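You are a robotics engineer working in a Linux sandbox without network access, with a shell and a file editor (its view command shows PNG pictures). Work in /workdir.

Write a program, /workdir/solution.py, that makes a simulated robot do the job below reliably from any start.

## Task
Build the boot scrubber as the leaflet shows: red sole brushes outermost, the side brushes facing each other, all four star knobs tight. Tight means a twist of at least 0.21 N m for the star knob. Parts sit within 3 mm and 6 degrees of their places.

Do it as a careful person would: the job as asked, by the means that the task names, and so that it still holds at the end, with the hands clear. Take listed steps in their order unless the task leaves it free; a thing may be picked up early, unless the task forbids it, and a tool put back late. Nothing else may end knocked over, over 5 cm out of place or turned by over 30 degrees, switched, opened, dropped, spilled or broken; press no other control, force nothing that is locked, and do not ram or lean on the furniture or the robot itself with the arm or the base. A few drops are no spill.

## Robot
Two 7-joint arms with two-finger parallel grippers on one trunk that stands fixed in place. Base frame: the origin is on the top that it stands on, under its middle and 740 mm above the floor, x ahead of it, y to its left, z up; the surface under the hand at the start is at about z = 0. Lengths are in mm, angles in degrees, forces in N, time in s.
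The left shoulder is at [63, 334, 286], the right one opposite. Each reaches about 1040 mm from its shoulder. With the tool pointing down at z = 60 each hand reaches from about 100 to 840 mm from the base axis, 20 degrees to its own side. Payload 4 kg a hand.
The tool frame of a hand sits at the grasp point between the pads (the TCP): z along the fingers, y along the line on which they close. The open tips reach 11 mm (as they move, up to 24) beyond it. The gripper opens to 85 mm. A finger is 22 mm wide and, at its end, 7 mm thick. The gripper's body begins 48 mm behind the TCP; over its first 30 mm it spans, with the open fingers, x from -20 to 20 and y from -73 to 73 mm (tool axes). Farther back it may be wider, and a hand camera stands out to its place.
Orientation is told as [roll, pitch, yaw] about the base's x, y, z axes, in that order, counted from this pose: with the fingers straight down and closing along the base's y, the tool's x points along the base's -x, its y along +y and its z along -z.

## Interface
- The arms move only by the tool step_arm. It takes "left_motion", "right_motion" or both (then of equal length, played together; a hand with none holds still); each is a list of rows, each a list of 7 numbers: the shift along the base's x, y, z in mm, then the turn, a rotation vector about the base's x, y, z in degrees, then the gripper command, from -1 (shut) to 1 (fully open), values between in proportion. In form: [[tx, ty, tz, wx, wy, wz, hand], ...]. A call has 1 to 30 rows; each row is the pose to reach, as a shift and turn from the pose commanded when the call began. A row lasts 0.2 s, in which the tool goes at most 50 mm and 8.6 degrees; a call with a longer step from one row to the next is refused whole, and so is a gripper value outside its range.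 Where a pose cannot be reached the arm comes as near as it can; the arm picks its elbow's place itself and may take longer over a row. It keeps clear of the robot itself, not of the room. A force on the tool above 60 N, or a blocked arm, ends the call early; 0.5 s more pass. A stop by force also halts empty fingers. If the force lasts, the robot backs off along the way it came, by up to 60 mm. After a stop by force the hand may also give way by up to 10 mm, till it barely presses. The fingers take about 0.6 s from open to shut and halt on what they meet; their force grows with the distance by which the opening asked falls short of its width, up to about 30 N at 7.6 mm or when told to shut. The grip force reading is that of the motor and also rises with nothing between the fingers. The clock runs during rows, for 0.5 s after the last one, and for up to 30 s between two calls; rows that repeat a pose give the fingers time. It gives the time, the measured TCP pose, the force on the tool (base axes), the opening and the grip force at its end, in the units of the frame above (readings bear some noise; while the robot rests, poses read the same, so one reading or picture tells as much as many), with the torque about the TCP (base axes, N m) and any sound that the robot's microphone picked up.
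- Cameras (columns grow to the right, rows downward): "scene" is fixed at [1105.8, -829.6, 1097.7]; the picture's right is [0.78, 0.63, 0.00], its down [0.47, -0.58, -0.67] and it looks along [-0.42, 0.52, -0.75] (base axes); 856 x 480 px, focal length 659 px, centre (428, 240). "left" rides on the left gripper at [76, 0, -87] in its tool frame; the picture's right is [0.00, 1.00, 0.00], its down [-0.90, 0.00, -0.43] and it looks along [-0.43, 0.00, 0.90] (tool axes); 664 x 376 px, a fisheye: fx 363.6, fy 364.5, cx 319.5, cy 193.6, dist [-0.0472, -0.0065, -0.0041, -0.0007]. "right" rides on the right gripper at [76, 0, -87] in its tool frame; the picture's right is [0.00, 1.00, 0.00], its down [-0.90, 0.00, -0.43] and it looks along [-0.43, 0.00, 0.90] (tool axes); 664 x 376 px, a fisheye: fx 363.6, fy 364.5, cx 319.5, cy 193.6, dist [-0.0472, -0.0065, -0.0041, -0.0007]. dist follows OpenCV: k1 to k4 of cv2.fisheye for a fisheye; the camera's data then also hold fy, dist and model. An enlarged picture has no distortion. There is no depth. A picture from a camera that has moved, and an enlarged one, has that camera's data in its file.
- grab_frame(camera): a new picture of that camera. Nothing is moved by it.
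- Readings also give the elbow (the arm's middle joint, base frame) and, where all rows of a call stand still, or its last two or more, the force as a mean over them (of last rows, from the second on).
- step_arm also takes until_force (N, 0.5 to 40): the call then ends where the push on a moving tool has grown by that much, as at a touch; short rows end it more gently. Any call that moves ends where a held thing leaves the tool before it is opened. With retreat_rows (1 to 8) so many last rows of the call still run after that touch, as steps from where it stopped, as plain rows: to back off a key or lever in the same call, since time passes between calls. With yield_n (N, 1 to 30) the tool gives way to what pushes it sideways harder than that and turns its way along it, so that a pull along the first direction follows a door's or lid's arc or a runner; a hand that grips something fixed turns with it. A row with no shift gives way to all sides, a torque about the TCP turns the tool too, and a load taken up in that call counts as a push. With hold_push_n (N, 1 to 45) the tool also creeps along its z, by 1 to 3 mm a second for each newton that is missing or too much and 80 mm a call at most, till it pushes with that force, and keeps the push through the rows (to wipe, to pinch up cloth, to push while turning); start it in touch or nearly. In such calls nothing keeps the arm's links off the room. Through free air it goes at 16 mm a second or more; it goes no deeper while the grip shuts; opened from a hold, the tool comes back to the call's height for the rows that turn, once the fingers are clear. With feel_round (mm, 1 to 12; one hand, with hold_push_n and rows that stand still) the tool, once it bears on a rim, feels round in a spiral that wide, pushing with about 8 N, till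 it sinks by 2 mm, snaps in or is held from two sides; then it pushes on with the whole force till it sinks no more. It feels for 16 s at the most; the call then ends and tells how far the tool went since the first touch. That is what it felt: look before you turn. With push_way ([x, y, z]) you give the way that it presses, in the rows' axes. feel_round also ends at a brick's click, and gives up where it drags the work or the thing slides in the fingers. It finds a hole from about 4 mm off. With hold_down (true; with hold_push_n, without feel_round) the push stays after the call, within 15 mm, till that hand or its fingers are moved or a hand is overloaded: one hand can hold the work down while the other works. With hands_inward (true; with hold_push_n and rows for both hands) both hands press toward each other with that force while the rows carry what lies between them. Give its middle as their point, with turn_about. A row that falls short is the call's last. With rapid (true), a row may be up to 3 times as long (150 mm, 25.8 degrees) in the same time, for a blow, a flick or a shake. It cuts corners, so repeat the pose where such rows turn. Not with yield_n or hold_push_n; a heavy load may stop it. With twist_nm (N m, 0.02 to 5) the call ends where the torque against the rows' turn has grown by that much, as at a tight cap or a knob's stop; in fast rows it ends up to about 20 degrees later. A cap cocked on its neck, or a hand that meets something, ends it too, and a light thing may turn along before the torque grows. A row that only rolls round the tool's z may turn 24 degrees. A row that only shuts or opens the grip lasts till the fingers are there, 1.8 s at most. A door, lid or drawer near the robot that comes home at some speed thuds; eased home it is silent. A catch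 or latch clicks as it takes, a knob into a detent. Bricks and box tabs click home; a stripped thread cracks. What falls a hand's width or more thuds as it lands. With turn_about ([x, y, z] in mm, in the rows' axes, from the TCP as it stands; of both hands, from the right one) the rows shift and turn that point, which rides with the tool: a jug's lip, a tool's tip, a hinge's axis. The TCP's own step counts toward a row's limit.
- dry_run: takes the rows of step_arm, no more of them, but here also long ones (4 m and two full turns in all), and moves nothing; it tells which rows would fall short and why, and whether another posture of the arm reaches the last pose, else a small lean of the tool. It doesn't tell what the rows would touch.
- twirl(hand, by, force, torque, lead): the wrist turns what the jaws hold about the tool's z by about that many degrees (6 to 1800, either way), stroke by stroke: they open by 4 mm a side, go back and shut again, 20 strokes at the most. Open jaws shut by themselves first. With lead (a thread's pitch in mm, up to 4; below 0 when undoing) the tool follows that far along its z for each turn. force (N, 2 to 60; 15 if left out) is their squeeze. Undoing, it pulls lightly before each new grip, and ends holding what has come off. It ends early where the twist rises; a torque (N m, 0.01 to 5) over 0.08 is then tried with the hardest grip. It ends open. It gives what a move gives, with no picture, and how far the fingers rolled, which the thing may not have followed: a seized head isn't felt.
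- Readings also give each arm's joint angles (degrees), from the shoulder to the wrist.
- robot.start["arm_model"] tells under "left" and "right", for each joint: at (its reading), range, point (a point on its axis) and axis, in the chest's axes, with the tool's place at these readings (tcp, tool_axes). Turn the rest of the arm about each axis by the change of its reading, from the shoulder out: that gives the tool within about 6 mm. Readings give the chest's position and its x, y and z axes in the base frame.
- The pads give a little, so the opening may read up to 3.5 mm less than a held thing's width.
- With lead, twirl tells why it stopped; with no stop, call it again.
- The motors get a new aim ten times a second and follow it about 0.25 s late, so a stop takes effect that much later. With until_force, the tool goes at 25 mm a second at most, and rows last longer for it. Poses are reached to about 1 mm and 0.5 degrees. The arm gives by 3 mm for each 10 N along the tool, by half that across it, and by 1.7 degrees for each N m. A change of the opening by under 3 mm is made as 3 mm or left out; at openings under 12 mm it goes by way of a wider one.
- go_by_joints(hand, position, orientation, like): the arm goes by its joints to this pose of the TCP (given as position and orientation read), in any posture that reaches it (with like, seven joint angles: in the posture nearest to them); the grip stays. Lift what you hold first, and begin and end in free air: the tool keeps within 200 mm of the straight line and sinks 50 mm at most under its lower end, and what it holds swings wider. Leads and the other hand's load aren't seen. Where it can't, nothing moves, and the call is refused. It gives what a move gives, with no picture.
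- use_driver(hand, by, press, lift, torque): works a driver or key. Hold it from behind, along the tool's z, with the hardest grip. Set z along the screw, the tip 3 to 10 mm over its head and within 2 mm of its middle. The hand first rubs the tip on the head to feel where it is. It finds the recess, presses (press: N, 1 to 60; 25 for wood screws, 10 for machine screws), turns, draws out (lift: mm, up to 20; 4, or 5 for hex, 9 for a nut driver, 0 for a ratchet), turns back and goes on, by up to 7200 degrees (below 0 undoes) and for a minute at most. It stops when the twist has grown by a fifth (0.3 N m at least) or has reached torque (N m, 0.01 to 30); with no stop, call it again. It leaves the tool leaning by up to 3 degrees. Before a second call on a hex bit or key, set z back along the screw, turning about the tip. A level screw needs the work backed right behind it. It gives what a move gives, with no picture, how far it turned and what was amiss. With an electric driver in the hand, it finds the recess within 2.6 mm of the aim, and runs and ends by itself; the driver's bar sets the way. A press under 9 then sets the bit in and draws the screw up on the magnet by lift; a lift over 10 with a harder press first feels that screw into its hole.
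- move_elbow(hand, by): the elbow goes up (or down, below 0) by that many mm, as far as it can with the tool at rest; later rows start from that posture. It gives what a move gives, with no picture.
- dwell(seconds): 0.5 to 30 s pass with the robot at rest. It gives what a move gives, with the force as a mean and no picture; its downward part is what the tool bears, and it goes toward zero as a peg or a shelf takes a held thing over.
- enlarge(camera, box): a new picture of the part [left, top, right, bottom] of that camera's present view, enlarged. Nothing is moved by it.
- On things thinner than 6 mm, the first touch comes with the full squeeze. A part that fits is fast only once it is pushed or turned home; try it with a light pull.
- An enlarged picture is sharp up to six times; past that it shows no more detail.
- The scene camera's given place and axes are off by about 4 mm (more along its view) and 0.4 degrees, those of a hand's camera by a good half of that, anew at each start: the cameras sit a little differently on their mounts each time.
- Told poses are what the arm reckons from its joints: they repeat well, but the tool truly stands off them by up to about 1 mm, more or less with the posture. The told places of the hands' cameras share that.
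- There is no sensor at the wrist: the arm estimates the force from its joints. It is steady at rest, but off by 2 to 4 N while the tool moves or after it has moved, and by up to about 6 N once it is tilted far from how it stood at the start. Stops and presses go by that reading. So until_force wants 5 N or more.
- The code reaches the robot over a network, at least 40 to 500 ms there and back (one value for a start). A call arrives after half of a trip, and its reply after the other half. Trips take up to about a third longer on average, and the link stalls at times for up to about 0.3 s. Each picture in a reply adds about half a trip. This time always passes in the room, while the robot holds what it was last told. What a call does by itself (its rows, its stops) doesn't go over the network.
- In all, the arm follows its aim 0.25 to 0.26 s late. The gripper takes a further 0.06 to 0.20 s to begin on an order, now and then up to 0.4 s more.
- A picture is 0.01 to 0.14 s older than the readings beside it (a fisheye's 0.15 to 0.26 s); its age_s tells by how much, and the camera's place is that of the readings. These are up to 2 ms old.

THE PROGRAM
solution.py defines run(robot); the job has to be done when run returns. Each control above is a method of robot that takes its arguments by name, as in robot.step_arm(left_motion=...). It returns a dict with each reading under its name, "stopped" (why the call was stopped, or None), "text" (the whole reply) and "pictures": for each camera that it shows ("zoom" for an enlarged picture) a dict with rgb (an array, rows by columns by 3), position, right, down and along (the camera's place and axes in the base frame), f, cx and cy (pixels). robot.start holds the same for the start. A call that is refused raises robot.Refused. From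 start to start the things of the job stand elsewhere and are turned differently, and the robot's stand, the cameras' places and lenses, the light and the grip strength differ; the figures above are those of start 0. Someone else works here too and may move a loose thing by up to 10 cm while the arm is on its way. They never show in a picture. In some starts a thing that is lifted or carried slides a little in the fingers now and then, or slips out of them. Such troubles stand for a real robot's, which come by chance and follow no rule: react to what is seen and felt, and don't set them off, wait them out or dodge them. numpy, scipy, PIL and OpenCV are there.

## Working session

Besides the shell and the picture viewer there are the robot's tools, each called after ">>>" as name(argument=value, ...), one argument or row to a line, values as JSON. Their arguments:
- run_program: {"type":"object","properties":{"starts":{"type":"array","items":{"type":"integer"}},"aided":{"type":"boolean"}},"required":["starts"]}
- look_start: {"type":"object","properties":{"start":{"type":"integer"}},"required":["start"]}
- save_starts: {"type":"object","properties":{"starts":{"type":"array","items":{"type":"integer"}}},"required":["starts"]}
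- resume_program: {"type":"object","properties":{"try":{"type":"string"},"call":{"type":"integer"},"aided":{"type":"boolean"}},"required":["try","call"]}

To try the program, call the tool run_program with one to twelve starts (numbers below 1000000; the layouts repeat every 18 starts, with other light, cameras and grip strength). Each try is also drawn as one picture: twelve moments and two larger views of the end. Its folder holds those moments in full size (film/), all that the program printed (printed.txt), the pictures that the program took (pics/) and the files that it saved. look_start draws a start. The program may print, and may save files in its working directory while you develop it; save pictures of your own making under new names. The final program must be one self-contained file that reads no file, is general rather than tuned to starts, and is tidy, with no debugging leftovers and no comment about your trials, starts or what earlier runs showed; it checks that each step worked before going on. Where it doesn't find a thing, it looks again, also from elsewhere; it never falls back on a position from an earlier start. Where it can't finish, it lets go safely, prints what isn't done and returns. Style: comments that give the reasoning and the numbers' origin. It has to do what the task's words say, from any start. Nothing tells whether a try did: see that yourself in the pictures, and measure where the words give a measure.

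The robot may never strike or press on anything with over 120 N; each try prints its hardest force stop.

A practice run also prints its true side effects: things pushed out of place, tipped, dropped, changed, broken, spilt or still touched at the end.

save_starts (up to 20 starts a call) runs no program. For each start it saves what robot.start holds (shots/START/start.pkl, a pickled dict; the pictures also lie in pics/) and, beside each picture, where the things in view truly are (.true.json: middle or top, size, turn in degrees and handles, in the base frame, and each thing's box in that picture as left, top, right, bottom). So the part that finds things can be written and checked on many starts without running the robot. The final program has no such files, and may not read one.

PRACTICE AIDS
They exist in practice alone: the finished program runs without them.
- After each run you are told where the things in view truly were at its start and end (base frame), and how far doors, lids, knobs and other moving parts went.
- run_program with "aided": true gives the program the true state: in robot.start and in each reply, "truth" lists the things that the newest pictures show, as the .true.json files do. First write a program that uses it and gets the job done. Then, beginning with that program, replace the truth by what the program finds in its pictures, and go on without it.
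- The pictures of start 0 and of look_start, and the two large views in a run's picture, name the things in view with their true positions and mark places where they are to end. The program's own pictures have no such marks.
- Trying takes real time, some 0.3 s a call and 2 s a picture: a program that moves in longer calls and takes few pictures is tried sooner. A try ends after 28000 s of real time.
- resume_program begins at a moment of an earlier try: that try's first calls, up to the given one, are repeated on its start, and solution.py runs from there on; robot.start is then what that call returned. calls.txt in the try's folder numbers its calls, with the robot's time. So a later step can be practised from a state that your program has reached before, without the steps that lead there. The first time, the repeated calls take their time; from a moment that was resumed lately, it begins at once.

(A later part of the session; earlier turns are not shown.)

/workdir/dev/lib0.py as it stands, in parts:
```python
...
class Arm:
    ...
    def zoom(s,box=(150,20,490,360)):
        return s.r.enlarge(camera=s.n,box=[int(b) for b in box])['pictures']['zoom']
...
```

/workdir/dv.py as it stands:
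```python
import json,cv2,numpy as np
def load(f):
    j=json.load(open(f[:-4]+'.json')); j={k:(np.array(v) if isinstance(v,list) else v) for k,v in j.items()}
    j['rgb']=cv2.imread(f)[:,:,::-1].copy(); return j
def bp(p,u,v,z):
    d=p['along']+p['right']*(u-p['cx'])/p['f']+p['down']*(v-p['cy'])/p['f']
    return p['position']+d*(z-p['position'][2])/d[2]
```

```bash
cd /workdir; python3 - <<'E'
import pickle,numpy as np
from scipy.spatial.transform import Rotation as Rot
o=[]
for i in range(18):
    d=pickle.load(open(f'shots/{i}/start.pkl','rb'))
    for h in('left','right'):
        p=d['pictures'][h];R=Rot.from_euler('xyz',d[h+'_orientation'],degrees=True).as_matrix()@np.diag([-1.,1,-1])
        o.append(np.r_[R.T@(p['position']-d[h+'_position']),R.T@p['along'],R.T@p['right']])
o=np.array(o);print(o.mean(0).round(4),o.std(0).round(4),np.degrees(np.arcsin(o.mean(0)[3])))
E
mkdir -p src; cat > src/a_model.py <<'E'
"""Builds the boot scrubber in the order of its leaflet.

Steps: four sole brushes on the pins (red outermost), two scrapers in their slots, then on the
studs two clamp bars, four sleeves, two side brushes (bristles inward) and four star knobs.

Every part goes through the same round: find it, measure it from close by, take it, measure how
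it lies in the fingers, measure the plate, lower it by feel, let go, and look whether it sits.
The fits leave about 1.5 mm, so each hand camera is first calibrated on the plate.

Units: mm, degrees, N. A pose is a 4 x 4 matrix. A part's own frame has its origin in the middle
of its underside, x along its length and z up.
"""
from dataclasses import dataclass, field

import cv2
import numpy as np
from scipy.spatial.transform import Rotation


class Trouble(Exception):
    """A step didn't work; the message says what was seen or felt."""


# ---------------------------------------------------------------------------------- poses

def pose(x=0.0, y=0.0, z=0.0, yaw=0.0, pitch=0.0, roll=0.0):
    T = np.eye(4)
    T[:3, :3] = Rotation.from_euler('xyz', [roll, pitch, yaw], degrees=True).as_matrix()
    T[:3, 3] = x, y, z
    return T


def motion(step):
    """The pose for a shift (3 numbers) and a rotation vector (3 numbers)."""
    T = np.eye(4)
    T[:3, :3] = Rotation.from_rotvec(step[3:6], degrees=True).as_matrix()
    T[:3, 3] = step[:3]
    return T


def steps_of(T):
    """The inverse of motion()."""
    return np.r_[T[:3, 3], Rotation.from_matrix(T[:3, :3]).as_rotvec(degrees=True)]


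def inv(T):
    return np.linalg.inv(T)


def apply(T, points):
    return np.asarray(points, float) @ T[:3, :3].T + T[:3, 3]


def raised(T, dz):
    return pose(z=dz) @ T


def heading(T):
    """The turn about the vertical, read from the y axis, which a lean leaves level."""
    return np.degrees(np.arctan2(-T[0, 1], T[1, 1])) % 360


def wrapped(angle, period=360):
    return (angle + period / 2) % period - period / 2


def slant(T):
    return np.degrees(np.arccos(min(1.0, abs(T[2, 2]))))


# ---------------------------------------------------------------------------------- the robot

DOWN = np.diag([-1.0, 1.0, -1.0, 1.0])  # the tool's axes at orientation [0, 0, 0]
LEAN = 25.5  # a hand camera looks this far off the tool's z; leant so, it looks straight down
CAMERA = pose(76.2, 0, -87.4, pitch=-LEAN) @ pose(yaw=90)  # its told mount, in the tool frame
FULL_OPEN = 85.0


def tool(x, y, z, yaw, lean=0.0):
    """A tool pose. At yaw 180 the camera is on the far side; a lean lifts the camera."""
    return pose(x, y, z, yaw, lean) @ DOWN


def tip_reach(opening):
    """How far the tips pass the TCP: they swing on 57 mm links, from 11 mm (open) to 24 mm."""
    return np.sqrt(57.0 ** 2 - ((opening - 12.4) / 2) ** 2) - 33.0


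def finger_boxes(opening):
    """Boxes (low, high corner; tool frame) round the fingers, their links and the palm."""
    tip, half = tip_reach(opening), opening / 2
    boxes = [([-40, -40, -150], [40, 40, -48])]
    for side in (-1, 1):
        for x, y_in, y_out, z in ((13, half - 1, half + 15, tip + 2), (21, half - 6, 78, tip - 36)):
            ys = sorted([side * y_in, side * y_out])
            boxes.append(([-x, ys[0], -60], [x, ys[1], z]))
    return boxes


# ---------------------------------------------------------------------------------- the parts
# An edge model has one row for each point: place (3), outward normal (3), sign, weight. Sign 1
# means brighter inside the outline, -1 darker, 0 either. All sizes were measured in enlarged
# pictures of the parts.

def circle(x, y, z, radius, sign, weight=1.0, count=20):
    a = np.arange(count) * 2 * np.pi / count
    return np.array([[x + radius * c, y + radius * s, z, c, s, 0, sign, weight]
                     for c, s in zip(np.cos(a), np.sin(a))])


def line(start, end, z, sign, weight=1.0, spacing=4.0):
    """Points along an edge that has the outside on its right."""
    start, way = np.array(start, float), np.subtract(end, start)
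    length = np.linalg.norm(way)
    count = max(2, round(length / spacing))
    return np.array([[*(start + way * (k + 0.5) / count), z, way[1] / length, -way[0] / length, 0,
                      sign, weight] for k in range(count)])


def rectangle(length, width, z, sign, weight=1.0, spacing=4.0, end_spacing=2.0):
    a, b = length / 2, width / 2
    return np.vstack([line((-a, -b), (a, -b), z, sign, weight, spacing),
                      line((a, b), (-a, b), z, sign, weight, spacing),
                      line((a, 1 - b), (a, b - 1), z, sign, weight, end_spacing),
                      line((-a, b - 1), (-a, 1 - b), z, sign, weight, end_spacing)])


def star(tip, notch, z, sign):
    """The outline of the knob's seven lobes."""
    corners = [(r * np.cos(k * np.pi / 7), r * np.sin(k * np.pi / 7))
               for k, r in enumerate([tip, notch] * 7 + [tip])]
    return np.vstack([line(a, b, z, sign, spacing=2.0) for a, b in zip(corners, corners[1:])])


def bar(length, width, z, hole_x, hole_radius):
    return np.vstack([rectangle(length, width, z, 1),
                      circle(-hole_x, 0, z, hole_radius, -1), circle(hole_x, 0, z, hole_radius, -1)])


@dataclass
class Kind:
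    name: str
    edges: np.ndarray
    low: tuple          # corners of the box round it
    high: tuple
    period: float       # it looks the same after this turn; 0 if it is round
    rest: float = 5.0   # height of its underside where it waits: the tray's floor is 5 mm thick
    tips: float = 2.0   # how far over its underside the finger tips end
    offset: float = 0.0  # the pads take it this far toward the camera's end, to show that end
    lean: float = LEAN
    top: float = field(init=False)  # height of the face whose edges are measured
    width: float = field(init=False)

    def __post_init__(self):
        self.top = float(np.median(self.edges[:, 2]))
        self.width = self.high[1] - self.low[1]


SOLE_EDGES = bar(210, 28, 14, 93, 3.9)
RED = Kind('red sole brush', SOLE_EDGES, (-105, -14, 0), (105, 14, 38), 180, offset=14)
BLACK = Kind('black sole brush', SOLE_EDGES, (-105, -14, 0), (105, 14, 38), 180, offset=14)
SCRAPER = Kind('scraper bar', rectangle(130, 4.8, 44, 1, end_spacing=0.4),
               (-65, -2.5, 0), (65, 2.5, 44), 180, tips=18, offset=3)
CLAMP = Kind('clamp bar', bar(226, 24, 8, 100, 5.2), (-113, -12, 0), (113, 12, 8), 180,
             rest=13, tips=-5, offset=14)
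SLEEVE = Kind('spacer sleeve', np.vstack([circle(0, 0, 30, 10, 0, count=36),
                                          circle(0, 0, 30, 4.5, -1)]),
              (-10, -10, 0), (10, 10, 30), 0, tips=9)
SIDE = Kind('side brush', bar(226, 28, 36, 100, 4.9), (-113, -14, 0), (113, 50, 36), 360,
            tips=11, offset=22)
KNOB = Kind('star knob', np.vstack([star(14.5, 12.2, 18, 0), star(16, 13.4, 17, 0)]),
            (-16, -16, 0), (16, 16, 18), 360 / 7, tips=3, lean=0.0)

# The plate's frame lies on the table, with x along the rows of pins.
PIN_TOP, STUD_TOP, SLOT_TOP = 19.0, 105.0, 30.0
PINS = [(x, y) for x in (-69, -23, 23, 69) for y in (-93, 93)]
STUDS = [(x, y) for y in (93, -93) for x in (100, -100)]
PLATE_RIM = rectangle(270, 240, 4, -1, weight=0.4, spacing=10, end_spacing=10)
PIN_EDGES = [circle(x, y, PIN_TOP, 2.2, 1, count=12) for x, y in PINS]
STUD_EDGES = [circle(x, y, STUD_TOP, 3.05, 1) for x, y in STUDS]
PLATE = Kind('plate', PLATE_RIM, (-135, -120, 0), (135, 120, 5), 180, rest=0.0)
E
cat > src/b_vision.py <<'E'


# ---------------------------------------------------------------------------------- seeing

class Picture:
    """An undistorted picture with its camera's pose and the boxes that block its view."""

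    def __init__(self, shot, correction=np.eye(4), opening=None):
        self.told = np.eye(4)
        self.told[:3] = np.c_[shot['right'], shot['down'], shot['along'], shot['position']]
        self.told = motion(steps_of(self.told))  # the told axes are rounded
        self.camera = self.told @ correction
        self.f, self.centre = shot['f'], np.array([shot['cx'], shot['cy']]) - 0.5
        self.image = cv2.GaussianBlur(shot['rgb'].astype(np.float32), (0, 0), 0.7)
        self.hand = self.told @ inv(CAMERA)
        self.blocks = [] if opening is None else [(self.hand, *b) for b in finger_boxes(opening)]

    def project(self, points, camera=None):
        q = apply(inv(self.camera if camera is None else camera), points)
        return q[..., :2] / np.maximum(q[..., 2:], 1.0) * self.f + self.centre

    def on_level(self, pixels, z):
        """Where the rays through these pixels meet the height z."""
        flat = (np.asarray(pixels, float) - self.centre) / self.f
        rays = np.c_[flat, np.ones(len(flat))] @ self.camera[:3, :3].T
        return self.camera[:3, 3] + rays * (z - self.camera[2, 3]) / np.minimum(rays[:, 2:], -0.2)

    def sample(self, pixels):
        pixels = pixels.astype(np.float32)
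        return cv2.remap(self.image, pixels[..., 0], pixels[..., 1], cv2.INTER_LINEAR,
                         borderMode=cv2.BORDER_REPLICATE)

    def shows(self, points):
        pixels = self.project(points)
        seen = np.all((pixels > 4) & (pixels < np.array(self.image.shape[1::-1]) - 5), axis=-1)
        for T, low, high in self.blocks:
            eye = apply(inv(T), self.camera[:3, 3])
            way = apply(inv(T), points) - eye + 1e-9
            a, b = (low - eye) / way, (high - eye) / way
            enter, leave = np.minimum(a, b).max(-1), np.maximum(a, b).min(-1)
            seen &= ~((enter < leave) & (enter < 1) & (leave > 0))
        return seen

    def patch(self, T, xs, ys, z):
        """The colours (one row each) on a grid in the frame T, as far as it is in view."""
        grid = np.stack(np.meshgrid(np.linspace(*xs, 40), np.linspace(*ys, 9), [z]), -1)
        points = apply(T, grid[:, :, 0])
        return self.sample(self.project(points))[self.shows(points)]


def edge_hits(picture, T, edges, reach):
    """For each model point in view, the best edge within reach (mm) across the outline.

    Returns the model's rows, the pixels found, the normals in the picture and the weights.
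    """
    points = apply(T, edges[:, :3])
    seen = picture.shows(points)
    edges, points = edges[seen], points[seen]
    if not len(edges):
        return edges, np.zeros((0, 2)), np.zeros((0, 2)), np.zeros(0)
    at = picture.project(points)
    along = picture.project(points + np.cross([0, 0, 1], edges[:, 3:6]) @ T[:3, :3].T) - at
    out = picture.project(points + edges[:, 3:6] @ T[:3, :3].T) - at
    normal = along[:, ::-1] * [1, -1] / np.linalg.norm(along, axis=1)[:, None]
    normal *= np.sign(np.sum(normal * out, 1))[:, None]
    span = max(2.5, reach * np.median(np.linalg.norm(along, axis=1)))
    offsets = np.arange(-np.ceil(span) - 1, np.ceil(span) + 1.1, 0.5)
    profile = picture.sample(at[:, None] + offsets[:, None] * normal[:, None])
    change = profile[:, :-4] - profile[:, 4:]  # inside less outside, 2 pixels apart
    offsets = offsets[2:-2]
    strength = np.linalg.norm(change, axis=2)
    strength[edges[:, 6:7] * change[..., 0] < 0] = 0  # red tells wood and steel from tray and plate
    peak = np.zeros_like(strength, bool)
    peak[:, 1:-1] = (strength[:, 1:-1] >= strength[:, :-2]) & (strength[:, 1:-1] > strength[:, 2:])
    # The root and the window keep a strong edge nearby from outbidding a fair one at the place.
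    k = np.argmax(peak * np.sqrt(strength) * np.exp(-(offsets / span) ** 2), 1)
    k, rows = k.clip(1, len(offsets) - 2), np.arange(len(edges))
    before, best, after = (strength[rows, k + d] for d in (-1, 0, 1))
    shift = offsets[k] + (0.25 * (after - before) / (2 * best - before - after + 1e-6)).clip(-1, 1)
    contrast = best / (profile[rows, k + 2].max(1) + 30)
    weight = edges[:, 7] * peak[rows, k] * np.clip((contrast - 0.04) / 0.08, 0, 1)
    return edges, at + shift[:, None] * normal, normal, weight


def misses(picture, T, hits, camera=None):
    edges, found, normal, _ = hits
    return np.sum((picture.project(apply(T, edges[:, :3]), camera) - found) * normal, 1)


def solve(residuals, x, spread, weight, scale):
    """Gauss-Newton on pixel residuals; those beyond scale fade, and x is held to 0 by spread."""
    for _ in range(4):
        r = residuals(x)
        J = np.array([(residuals(x + 0.01 * unit) - r) / 0.01 for unit in np.eye(len(x))]).T
        w = weight / (1 + (r / scale) ** 2) ** 2
        prior = 1 / np.square(spread)
        x = x - np.linalg.solve(J.T @ (J * w[:, None]) + np.diag(prior), J.T @ (w * r) + prior * x)
    return x


def agreement(picture, T, edges):
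    """The share of the model's points in view that lie on an edge, and the share in view."""
    hits = edge_hits(picture, T, edges, 0.6)
    if not len(hits[0]):
        return 0.0, 0.0
    size = picture.f / np.linalg.norm(T[:3, 3] - picture.camera[:3, 3])  # pixels for each mm
    close = np.abs(misses(picture, T, hits)) < max(0.9, 0.35 * size)
    return np.sum(hits[3] * close) / np.sum(hits[0][:, 7]), len(hits[0]) / len(edges)


def fit(picture, guess, edges, spread, reach=4.0):
    """Moves the model onto the picture's edges; spread tells how sure the guess is, by axis."""
    x = np.zeros(6)
    size = picture.f / np.linalg.norm(guess[:3, 3] - picture.camera[:3, 3])
    for span in (reach, 0.6 * reach, 0.3 * reach, 0.8, 0.6):
        hits = edge_hits(picture, guess @ motion(x), edges, span)
        x = solve(lambda x: misses(picture, guess @ motion(x), hits), x, spread, hits[3],
                  max(0.8, 0.7 * span * size))
    return guess @ motion(x)


def matches(picture, kind, z, count):
    """Rough poses for a part with its underside at z: where its outline best meets the edges
    of the picture, redrawn as a plan of that height."""
    cell = 1.0 if kind.high[0] < 20 else 2.0 if kind is PLATE else 1.5
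    h, w = picture.image.shape[:2]
    corners = picture.on_level([(0, 0), (w, 0), (0, h), (w, h)], z + kind.top)[:, :2]
    low = np.maximum(corners.min(0), [100, -800])  # the top within the arms' reach
    high = np.minimum(corners.max(0), [950, 800])
    xs, ys = (np.arange(a, b, cell) for a, b in zip(low, high))
    plan = np.stack(np.meshgrid(xs, ys, [z + kind.top], indexing='ij'), -1)[:, :, 0]
    image = cv2.GaussianBlur(picture.sample(picture.project(plan)), (0, 0), 0.7)
    slope = (np.gradient(image, axis=0) + 1j * np.gradient(image, axis=1)) \
        / (image.max(2, keepdims=True) + 30) * picture.shows(plan)[..., None]
    signed = slope[..., 0] / np.hypot(np.abs(slope[..., 0]), 0.04)
    unsigned = np.sum(slope ** 2, 2) / (np.sum(np.abs(slope) ** 2, 2) + 0.04 ** 2)
    shape = [cv2.getOptimalDFTSize(n + int(kind.high[0] / cell)) for n in signed.shape]
    spectra = [np.fft.fft2(a.astype(np.complex64), shape) for a in (signed, unsigned)]
    # In a bar's plan its long sides count least: any two parallel lines would match them.
    weight = np.where((np.abs(kind.edges[:, 4]) == 1) & (kind.edges[:, 2] > 5), 0.5, 1.0)
    turn = np.degrees(2.5 * cell / kind.high[0])  # the step that moves its ends by 2.5 cells
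    best, best_yaw = np.full(signed.shape, -np.inf), np.zeros(signed.shape)
    for yaw in np.arange(0, min(kind.period, 180) or 1, min(turn, 10)):
        R = pose(yaw=yaw)[:2, :2]
        i, j = np.round(kind.edges[:, :2] @ R.T / cell).astype(int).T
        normal = (kind.edges[:, 3:5] @ R.T) @ [1, 1j]
        sign, total = kind.edges[:, 6], 0
        for spectrum, values in zip(spectra, (-sign * normal, (sign == 0) * normal ** 2)):
            if np.any(values):
                template = np.zeros(shape, np.complex64)
                np.add.at(template, (i, j), values * weight)
                total = total + spectrum * np.conj(np.fft.fft2(template))
        score = np.fft.ifft2(total).real[:len(xs), :len(ys)]
        best_yaw[score > best] = yaw
        best = np.maximum(best, score)
    found = []
    for _ in range(count):
        i, j = np.unravel_index(np.argmax(best), best.shape)
        found.append(pose(xs[i], ys[j], z, best_yaw[i, j]))
        offset = (plan[..., :2] - [xs[i], ys[j]]) @ found[-1][:2, :2]
        best[(np.abs(offset[..., 0]) < max(15, 0.5 * kind.high[0])) & (np.abs(offset[..., 1]) < 15)] = -np.inf
    return found


def looks_like(picture, kind, T):
    """Whether the colours on a fitted outline are those of the part. Only ratios are used, since
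    exposure and tint vary."""
    def colour(xs, ys, z=kind.top):
        colours = picture.patch(T, xs, ys, z)
        return colours.mean(0) + 1 if len(colours) > 20 else np.full(3, np.nan)

    if kind is PLATE:
        r, g, b = np.median(picture.patch(T, (-130, 130), (-115, 115), 5), 0)
        return g > 0.95 * r and g > 1.03 * b
    if kind in (RED, BLACK):
        r, g, b = colour((-60, 60), (-7, 7), 28)
        wood = np.nanmax([colour((80, 87), (-10, 10)), colour((-87, -80), (-10, 10)), [0] * 3], 0)
        redness = (r / g) / (wood[0] / max(wood[1], 1))
        return wood[0] > 1.25 * wood[2] and g < 0.6 * wood[1] and (redness > 1.3) == (kind is RED)
    r, g, b = colour((-0.8 * kind.high[0], 0.8 * kind.high[0]), (kind.low[1] / 2, -kind.low[1] / 2))
    if kind is SIDE:
        return r > 1.35 * b
    if kind in (CLAMP, SCRAPER):
        return 0.8 * b < r < 1.35 * b and g > 100
    return max(r, g, b) < 130 and r > 0.7 * b


def bristles_to_plus_y(picture, T):
    """Turns a side brush's frame so that its bristles, the streaky side, point to +y."""
    def streaks(side):
        points = apply(T, [[[x, side * y, 30] for x in np.arange(-60, 60, 0.5)] for y in (24, 32, 40)])
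        change = np.abs(np.diff(picture.sample(picture.project(points))[..., 0]))
        seen = picture.shows(points)[:, 1:]
        return np.median(change[seen]) if seen.sum() > 50 else 0.0
    return T if streaks(1) > streaks(-1) else T @ pose(yaw=180)


def detect(picture, kind, levels=None):
    """The poses of all parts of this kind in the picture, the clearest first."""
    loose = (10, 10, 8, 0.1, 0.1, 5) if kind.high[0] > 20 else (10, 10, 2, 0.1, 0.1, 10)
    found = []
    for z in levels or [kind.rest]:
        for guess in matches(picture, kind, z, 3 if kind is PLATE else 10):
            T = fit(picture, guess, kind.edges, loose, 4.0 if kind.high[0] > 20 else 2.0)
            quality, share = agreement(picture, T, kind.edges)
            if share > 0.55 and quality > 0.45 and looks_like(picture, kind, T):
                found.append((quality, bristles_to_plus_y(picture, T) if kind is SIDE else T))
    kept = []
    for quality, T in sorted(found, key=lambda pair: -pair[0]):
        if all(np.linalg.norm(T[:2, 3] - other[:2, 3]) > 18 for other in kept):
            kept.append(T)
    return kept
E
sed -i 's/^@dataclass$/@dataclass(eq=False)/' src/a_model.py
cat > dev/off.py <<'E'
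import sys,glob,time,json,pickle;sys.path.insert(0,'/workdir')
from dv import load
exec(open('/workdir/src/a_model.py').read()+open('/workdir/src/b_vision.py').read())
np.set_printoptions(precision=2,suppress=True,linewidth=170)
def show(T): return f'({T[0,3]:.1f},{T[1,3]:.1f},{T[2,3]:.1f},y{wrapped(heading(T)):.1f})'
def overlay(p,items,name):
    im=np.ascontiguousarray(p.image.clip(0,255).astype(np.uint8)[:,:,::-1])
    for T,e in items:
        P=apply(T,e[:,:3])
        for uv in p.project(P)[p.shows(P)]: cv2.circle(im,(int(uv[0]*16),int(uv[1]*16)),10,(0,255,0),-1,cv2.LINE_AA,4)
    cv2.imwrite(name,im)
E
cat > dev/t1.py <<'E'
exec(open('/workdir/dev/off.py').read())
print(CAMERA.round(3))
for run in ('004_start0','004_start3','004_start6'):
    Z=sorted(glob.glob(f'/workdir/runs/{run}/pics/*zoom.png'))
    for i in (6,15):
        p=Picture(load(Z[i]),opening=85)
        for k in (RED,BLACK,SCRAPER,SLEEVE,CLAMP,SIDE,KNOB):
            t=time.time();r=detect(p,k)
            if r: print(run,i,k.name,f'{time.time()-t:.1f}s',[show(T)+'%.2f/%.2f'%agreement(p,T,k.edges) for T in r])
for s in range(18):
    d=pickle.load(open(f'/workdir/shots/{s}/start.pkl','rb'));p=Picture(d['pictures']['scene'])
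    print(s,[show(T)+'%.2f'%agreement(p,T,PLATE.edges)[0] for T in detect(p,PLATE)],end='; ')
E
python3 dev/t1.py
```

```text
[ 7.55628e+01 -4.33000e-02 -8.65757e+01 -4.30400e-01 -2.00000e-04
  9.02700e-01 -4.00000e-04  1.00000e+00  0.00000e+00] [4.076e-01 5.529e-01 8.132e-01 1.000e-03 1.000e-03 5.000e-04 8.000e-04
 0.000e+00 1.100e-03] -25.49135471319742
[[  0.    -0.9   -0.43  76.2 ]
 [  1.     0.     0.     0.  ]
 [  0.    -0.43   0.9  -87.4 ]
 [  0.     0.     0.     1.  ]]
004_start0 6 red sole brush 0.7s ['(587.8,-333.5,5.5,y90.4)1.00/1.00', '(529.9,-333.9,5.1,y90.4)0.97/1.00']
004_start0 6 black sole brush 0.6s ['(471.8,-334.3,4.5,y90.4)0.92/1.00', '(645.8,-333.1,5.7,y90.5)0.90/1.00']
004_start0 6 scraper bar 0.4s ['(374.9,-337.6,2.0,y90.3)1.00/1.00', '(414.6,-337.3,1.2,y90.3)1.00/1.00']
004_start0 6 spacer sleeve 0.4s ['(499.7,-484.0,4.8,y5.4)0.95/1.00', '(640.0,-483.3,4.8,y5.2)0.95/1.00', '(569.8,-483.7,4.8,y5.4)0.93/1.00', '(643.7,-289.1,5.1,y-0.0)0.56/1.00', '(477.4,-402.7,5.2,y-0.0)0.49/1.00', '(584.1,-293.4,4.8,y0.0)0.48/1.00', '(588.4,-404.4,4.8,y6.8)0.48/1.00']
004_start0 6 side brush 0.5s ['(531.3,-320.8,4.5,y90.6)0.47/1.00']
004_start0 6 star knob 0.4s ['(471.5,-397.3,4.3,y43.2)0.46/1.00']
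004_start0 15 scraper bar 0.3s ['(348.4,92.1,8.5,y90.1)0.97/0.86', '(589.5,249.2,5.0,y90.2)0.50/1.00', '(657.1,170.7,5.2,y90.1)0.50/1.00', '(607.1,170.6,5.0,y90.1)0.50/1.00']
004_start0 15 clamp bar 0.8s ['(606.0,208.2,11.6,y90.2)0.97/1.00', '(659.7,208.7,13.0,y90.2)0.95/0.89', '(605.8,281.9,11.4,y90.2)0.55/0.91', '(606.5,136.1,10.4,y90.2)0.48/1.00']
004_start0 15 side brush 0.7s ['(681.5,211.0,26.6,y-89.7)0.70/0.83', '(547.6,208.1,4.0,y90.2)0.60/1.00', '(445.9,207.8,3.4,y90.1)0.60/1.00', '(544.2,265.3,25.1,y90.2)0.55/0.90', '(450.4,148.2,24.7,y90.1)0.50/0.92']
004_start0 15 star knob 0.4s ['(439.5,364.7,5.5,y25.7)0.60/1.00', '(509.3,366.8,4.8,y25.3)0.58/1.00', '(579.5,367.1,5.1,y24.3)0.54/1.00']
004_start3 6 red sole brush 0.7s ['(605.2,-257.4,7.2,y88.6)0.94/1.00', '(547.3,-256.1,7.6,y88.7)0.89/1.00']
004_start3 6 black sole brush 0.6s ['(489.3,-254.6,7.3,y88.6)0.87/1.00', '(663.1,-258.8,7.1,y88.6)0.87/1.00', '(548.6,-193.7,5.0,y88.8)0.54/1.00']
004_start3 6 scraper bar 0.3s ['(392.8,-255.2,5.9,y88.6)1.00/1.00', '(432.3,-255.8,4.5,y88.6)1.00/1.00']
004_start3 6 spacer sleeve 0.4s ['(582.6,-407.4,4.8,y3.9)0.95/1.00', '(512.2,-405.9,4.8,y4.8)0.95/1.00', '(652.9,-409.1,4.9,y4.0)0.95/1.00', '(603.1,-216.8,4.8,y0.0)0.51/1.00']
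004_start3 6 side brush 0.6s ['(605.1,-247.3,-6.4,y88.6)0.69/1.00', '(548.5,-245.9,-5.2,y-91.3)0.69/1.00', '(661.6,-248.6,-5.8,y88.6)0.62/1.00', '(491.8,-244.5,-5.4,y-91.4)0.61/1.00', '(603.5,-314.7,-8.3,y88.6)0.58/1.00', '(547.9,-304.0,3.3,y88.8)0.48/1.00']
004_start3 15 scraper bar 0.4s ['(358.3,244.5,8.9,y88.7)0.88/1.00', '(615.7,296.9,5.1,y90.7)0.50/1.00', '(665.5,297.7,5.4,y90.6)0.50/1.00']
004_start3 15 spacer sleeve 0.4s ['(530.5,315.7,5.3,y-0.0)0.48/1.00', '(335.9,241.2,5.1,y-0.0)0.47/1.00']
004_start3 15 clamp bar 0.7s ['(613.7,334.7,12.1,y90.7)0.95/1.00', '(667.4,335.9,13.2,y90.7)0.95/0.87', '(612.8,408.5,12.1,y90.7)0.55/0.90', '(669.3,269.5,10.4,y90.7)0.48/1.00', '(614.9,269.3,10.7,y90.7)0.48/1.00']
004_start3 15 side brush 0.6s ['(453.7,332.7,5.4,y90.8)0.59/1.00', '(555.5,334.0,5.0,y90.8)0.58/1.00', '(551.9,388.6,26.6,y90.8)0.55/0.92', '(553.1,290.6,26.9,y90.7)0.50/1.00']
004_start3 15 star knob 0.5s ['(516.0,491.4,5.1,y27.3)0.62/1.00', '(444.7,491.7,5.1,y24.3)0.60/1.00', '(585.9,493.6,5.2,y24.5)0.56/1.00']
004_start6 6 red sole brush 0.7s ['(552.4,-283.2,2.8,y93.6)1.00/1.00', '(494.5,-286.8,2.9,y93.6)0.99/1.00']
004_start6 6 black sole brush 0.6s ['(436.5,-290.5,2.8,y93.6)0.92/1.00', '(610.3,-279.6,2.7,y93.6)0.92/1.00']
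004_start6 6 scraper bar 0.4s ['(339.7,-299.3,0.2,y93.5)1.00/1.00', '(379.8,-296.7,-0.1,y93.5)1.00/1.00']
004_start6 6 spacer sleeve 0.4s ['(473.1,-437.8,4.8,y4.7)0.96/1.00', '(542.7,-433.4,4.8,y5.1)0.96/1.00', '(612.2,-429.1,4.8,y5.3)0.96/1.00', '(500.3,-314.2,5.0,y0.0)0.57/1.00', '(505.0,-354.9,4.8,y0.0)0.55/1.00', '(546.8,-243.7,4.8,y0.0)0.52/1.00', '(412.4,-432.4,4.8,y0.3)0.49/0.75', '(556.2,-350.0,4.9,y0.0)0.48/1.00']
004_start6 6 side brush 0.7s ['(551.7,-274.6,-16.6,y93.6)0.71/1.00', '(495.3,-295.8,-16.2,y93.6)0.71/1.00', '(437.8,-299.4,-16.2,y93.6)0.64/1.00', '(610.2,-288.7,-16.2,y93.6)0.64/1.00']
004_start6 15 scraper bar 0.4s ['(292.3,140.0,11.3,y90.0)0.97/0.78', '(592.2,223.6,5.0,y88.0)0.50/1.00']
004_start6 15 clamp bar 0.7s ['(557.4,264.7,18.0,y88.0)0.97/1.00', '(611.7,262.7,17.5,y88.0)0.93/0.92', '(559.6,320.9,16.7,y88.1)0.56/1.00', '(556.1,208.9,15.7,y88.1)0.52/1.00']
004_start6 15 side brush 0.7s ['(399.2,270.0,10.5,y88.1)0.59/1.00', '(499.2,266.7,10.6,y88.1)0.58/1.00', '(497.9,317.9,31.6,y88.1)0.55/0.92']
004_start6 15 star knob 0.4s ['(394.6,431.1,4.8,y24.8)0.62/0.97', '(538.1,426.8,5.2,y23.4)0.58/1.00', '(466.6,429.1,4.9,y23.2)0.58/1.00']
0 ['(549.7,-75.9,9.5,y0.4)0.94']; 1 ['(509.9,5.8,10.8,y1.8)0.94', '(522.0,-321.6,-1.2,y89.1)0.74']; 2 ['(617.0,-16.0,3.8,y2.4)0.94']; 3 ['(577.3,40.0,5.2,y0.5)0.94']; 4 ['(499.1,-12.2,4.7,y4.8)0.96', '(520.4,-329.9,-1.2,y90.9)0.69']; 5 ['(461.9,42.6,9.0,y-0.1)0.86']; 6 ['(469.3,-10.3,14.2,y175.5)0.96', '(527.7,-332.8,1.0,y93.8)0.61']; 7 ['(522.1,-9.2,10.6,y174.7)0.72']; 8 ['(518.8,2.0,7.5,y178.3)0.97', '(425.5,316.2,-0.4,y90.0)0.54']; 9 ['(467.0,-19.6,8.1,y178.0)0.95']; 10 ['(512.5,-26.3,6.1,y0.7)0.97', '(440.7,317.6,-2.6,y88.4)0.52']; 11 ['(514.3,39.4,9.3,y1.9)0.96', '(437.6,381.7,-4.8,y0.9)0.61']; 12 ['(529.2,-24.8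,14.5,y0.2)0.90']; 13 ['(577.8,-74.6,5.7,y-0.3)0.92']; 14 ['(504.6,50.5,13.1,y-0.8)0.96']; 15 ['(565.8,-17.5,0.2,y178.1)0.86']; 16 ['(512.8,-16.8,9.8,y175.1)0.95']; 17 ['(539.7,324.0,-6.3,y2.2)0.69', '(581.2,-3.7,8.8,y176.0)0.69']; 
```

```bash
cd /workdir && ls -la . src dev runs && cat src/a_model.py
```

```text
.:
total 56
drwxr-xr-x  8 agent agent 4096 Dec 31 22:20 .
drwxr-xr-x 22 root  root  4096 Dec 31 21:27 ..
drwxr-xr-x  2 agent agent 4096 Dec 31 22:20 dev
-rw-r--r--  1 agent agent  350 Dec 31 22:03 dv.py
-rw-r--r--  1 agent agent  865 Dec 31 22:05 kin.py
-rw-r--r--  1 agent agent  222 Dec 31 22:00 m.py
-rw-r--r--  1 agent agent  403 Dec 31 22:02 mont.py
drwxr-xr-x  2 agent agent 4096 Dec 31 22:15 pics
drwxr-xr-x  8 agent agent 4096 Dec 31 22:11 runs
drwxr-xr-x 20 agent agent 4096 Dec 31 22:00 shots
-rw-r--r--  1 agent agent 4873 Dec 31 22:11 solution.py
drwxr-xr-x  2 agent agent 4096 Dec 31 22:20 src
drwxr-xr-x  3 agent agent 4096 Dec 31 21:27 start0

dev:
total 36
drwxr-xr-x 2 agent agent 4096 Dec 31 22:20 .
drwxr-xr-x 8 agent agent 4096 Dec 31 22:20 ..
-rw-r--r-- 1 agent agent 3065 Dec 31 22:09 ba.py
-rw-r--r-- 1 agent agent 1158 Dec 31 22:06 exp1.py
-rw-r--r-- 1 agent agent 1852 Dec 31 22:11 exp2.py
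-rw-r--r-- 1 agent agent 3021 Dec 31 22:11 lib0.py
-rw-r--r-- 1 agent agent 2630 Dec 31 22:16 ms.py
-rw-r--r-- 1 agent agent  616 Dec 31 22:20 off.py
-rw-r--r-- 1 agent agent  671 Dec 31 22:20 t1.py

runs:
total 32
drwxr-xr-x 8 agent agent 4096 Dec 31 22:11 .
drwxr-xr-x 8 agent agent 4096 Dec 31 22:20 ..
drwxr-xr-x 4 agent agent 4096 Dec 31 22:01 002_start3
drwxr-xr-x 4 agent agent 4096 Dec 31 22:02 003_start3
drwxr-xr-x 4 agent agent 4096 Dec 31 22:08 004_start0
drwxr-xr-x 4 agent agent 4096 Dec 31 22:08 004_start3
drwxr-xr-x 4 agent agent 4096 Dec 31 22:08 004_start6
drwxr-xr-x 4 agent agent 4096 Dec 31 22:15 005_start3

src:
total 28
drwxr-xr-x 2 agent agent  4096 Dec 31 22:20 .
drwxr-xr-x 8 agent agent  4096 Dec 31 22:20 ..
-rw-r--r-- 1 agent agent  7458 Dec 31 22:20 a_model.py
-rw-r--r-- 1 agent agent 11239 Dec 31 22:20 b_vision.py
"""Builds the boot scrubber in the order of its leaflet.

Steps: four sole brushes on the pins (red outermost), two scrapers in their slots, then on the
studs two clamp bars, four sleeves, two side brushes (bristles inward) and four star knobs.

Every part goes through the same round: find it, measure it from close by, take it, measure how
it lies in the fingers, measure the plate, lower it by feel, let go, and look whether it sits.
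The fits leave about 1.5 mm, so each hand camera is first calibrated on the plate.

Units: mm, degrees, N. A pose is a 4 x 4 matrix. A part's own frame has its origin in the middle
of its underside, x along its length and z up.
"""
from dataclasses import dataclass, field

import cv2
import numpy as np
from scipy.spatial.transform import Rotation


class Trouble(Exception):
    """A step didn't work; the message says what was seen or felt."""


# ---------------------------------------------------------------------------------- poses

def pose(x=0.0, y=0.0, z=0.0, yaw=0.0, pitch=0.0, roll=0.0):
    T = np.eye(4)
    T[:3, :3] = Rotation.from_euler('xyz', [roll, pitch, yaw], degrees=True).as_matrix()
    T[:3, 3] = x, y, z
    return T


def motion(step):
    """The pose for a shift (3 numbers) and a rotation vector (3 numbers)."""
    T = np.eye(4)
    T[:3, :3] = Rotation.from_rotvec(step[3:6], degrees=True).as_matrix()
    T[:3, 3] = step[:3]
    return T


def steps_of(T):
    """The inverse of motion()."""
    return np.r_[T[:3, 3], Rotation.from_matrix(T[:3, :3]).as_rotvec(degrees=True)]


def inv(T):
    return np.linalg.inv(T)


def apply(T, points):
    return np.asarray(points, float) @ T[:3, :3].T + T[:3, 3]


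def raised(T, dz):
    return pose(z=dz) @ T


def heading(T):
    """The turn about the vertical, read from the y axis, which a lean leaves level."""
    return np.degrees(np.arctan2(-T[0, 1], T[1, 1])) % 360


def wrapped(angle, period=360):
    return (angle + period / 2) % period - period / 2


def slant(T):
    return np.degrees(np.arccos(min(1.0, abs(T[2, 2]))))


# ---------------------------------------------------------------------------------- the robot

DOWN = np.diag([-1.0, 1.0, -1.0, 1.0])  # the tool's axes at orientation [0, 0, 0]
LEAN = 25.5  # a hand camera looks this far off the tool's z; leant so, it looks straight down
CAMERA = pose(76.2, 0, -87.4, pitch=-LEAN) @ pose(yaw=90)  # its told mount, in the tool frame
FULL_OPEN = 85.0


def tool(x, y, z, yaw, lean=0.0):
    """A tool pose. At yaw 180 the camera is on the far side; a lean lifts the camera."""
    return pose(x, y, z, yaw, lean) @ DOWN


def tip_reach(opening):
    """How far the tips pass the TCP: they swing on 57 mm links, from 11 mm (open) to 24 mm."""
    return np.sqrt(57.0 ** 2 - ((opening - 12.4) / 2) ** 2) - 33.0


def finger_boxes(opening):
    """Boxes (low, high corner; tool frame) round the fingers, their links and the palm."""
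    tip, half = tip_reach(opening), opening / 2
    boxes = [([-40, -40, -150], [40, 40, -48])]
    for side in (-1, 1):
        for x, y_in, y_out, z in ((13, half - 1, half + 15, tip + 2), (21, half - 6, 78, tip - 36)):
            ys = sorted([side * y_in, side * y_out])
            boxes.append(([-x, ys[0], -60], [x, ys[1], z]))
    return boxes


# ---------------------------------------------------------------------------------- the parts
# An edge model has one row for each point: place (3), outward normal (3), sign, weight. Sign 1
# means brighter inside the outline, -1 darker, 0 either. All sizes were measured in enlarged
# pictures of the parts.

def circle(x, y, z, radius, sign, weight=1.0, count=20):
    a = np.arange(count) * 2 * np.pi / count
    return np.array([[x + radius * c, y + radius * s, z, c, s, 0, sign, weight]
                     for c, s in zip(np.cos(a), np.sin(a))])


def line(start, end, z, sign, weight=1.0, spacing=4.0):
    """Points along an edge that has the outside on its right."""
    start, way = np.array(start, float), np.subtract(end, start)
    length = np.linalg.norm(way)
    count = max(2, round(length / spacing))
    return np.array([[*(start + way * (k + 0.5) / count), z, way[1] / length, -way[0] / length, 0,
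                      sign, weight] for k in range(count)])


def rectangle(length, width, z, sign, weight=1.0, spacing=4.0, end_spacing=2.0):
    a, b = length / 2, width / 2
    return np.vstack([line((-a, -b), (a, -b), z, sign, weight, spacing),
                      line((a, b), (-a, b), z, sign, weight, spacing),
                      line((a, 1 - b), (a, b - 1), z, sign, weight, end_spacing),
                      line((-a, b - 1), (-a, 1 - b), z, sign, weight, end_spacing)])


def star(tip, notch, z, sign):
    """The outline of the knob's seven lobes."""
    corners = [(r * np.cos(k * np.pi / 7), r * np.sin(k * np.pi / 7))
               for k, r in enumerate([tip, notch] * 7 + [tip])]
    return np.vstack([line(a, b, z, sign, spacing=2.0) for a, b in zip(corners, corners[1:])])


def bar(length, width, z, hole_x, hole_radius):
    return np.vstack([rectangle(length, width, z, 1),
                      circle(-hole_x, 0, z, hole_radius, -1), circle(hole_x, 0, z, hole_radius, -1)])


@dataclass(eq=False)
class Kind:
    name: str
    edges: np.ndarray
    low: tuple          # corners of the box round it
    high: tuple
    period: float       # it looks the same after this turn; 0 if it is round
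    rest: float = 5.0   # height of its underside where it waits: the tray's floor is 5 mm thick
    tips: float = 2.0   # how far over its underside the finger tips end
    offset: float = 0.0  # the pads take it this far toward the camera's end, to show that end
    lean: float = LEAN
    top: float = field(init=False)  # height of the face whose edges are measured
    width: float = field(init=False)

    def __post_init__(self):
        self.top = float(np.median(self.edges[:, 2]))
        self.width = self.high[1] - self.low[1]


SOLE_EDGES = bar(210, 28, 14, 93, 3.9)
RED = Kind('red sole brush', SOLE_EDGES, (-105, -14, 0), (105, 14, 38), 180, offset=14)
BLACK = Kind('black sole brush', SOLE_EDGES, (-105, -14, 0), (105, 14, 38), 180, offset=14)
SCRAPER = Kind('scraper bar', rectangle(130, 4.8, 44, 1, end_spacing=0.4),
               (-65, -2.5, 0), (65, 2.5, 44), 180, tips=18, offset=3)
CLAMP = Kind('clamp bar', bar(226, 24, 8, 100, 5.2), (-113, -12, 0), (113, 12, 8), 180,
             rest=13, tips=-5, offset=14)
SLEEVE = Kind('spacer sleeve', np.vstack([circle(0, 0, 30, 10, 0, count=36),
                                          circle(0, 0, 30, 4.5, -1)]),
              (-10, -10, 0), (10, 10, 30), 0, tips=9)
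SIDE = Kind('side brush', bar(226, 28, 36, 100, 4.9), (-113, -14, 0), (113, 50, 36), 360,
            tips=11, offset=22)
KNOB = Kind('star knob', np.vstack([star(14.5, 12.2, 18, 0), star(16, 13.4, 17, 0)]),
            (-16, -16, 0), (16, 16, 18), 360 / 7, tips=3, lean=0.0)

# The plate's frame lies on the table, with x along the rows of pins.
PIN_TOP, STUD_TOP, SLOT_TOP = 19.0, 105.0, 30.0
PINS = [(x, y) for x in (-69, -23, 23, 69) for y in (-93, 93)]
STUDS = [(x, y) for y in (93, -93) for x in (100, -100)]
PLATE_RIM = rectangle(270, 240, 4, -1, weight=0.4, spacing=10, end_spacing=10)
PIN_EDGES = [circle(x, y, PIN_TOP, 2.2, 1, count=12) for x, y in PINS]
STUD_EDGES = [circle(x, y, STUD_TOP, 3.05, 1) for x, y in STUDS]
PLATE = Kind('plate', PLATE_RIM, (-135, -120, 0), (135, 120, 5), 180, rest=0.0)
```

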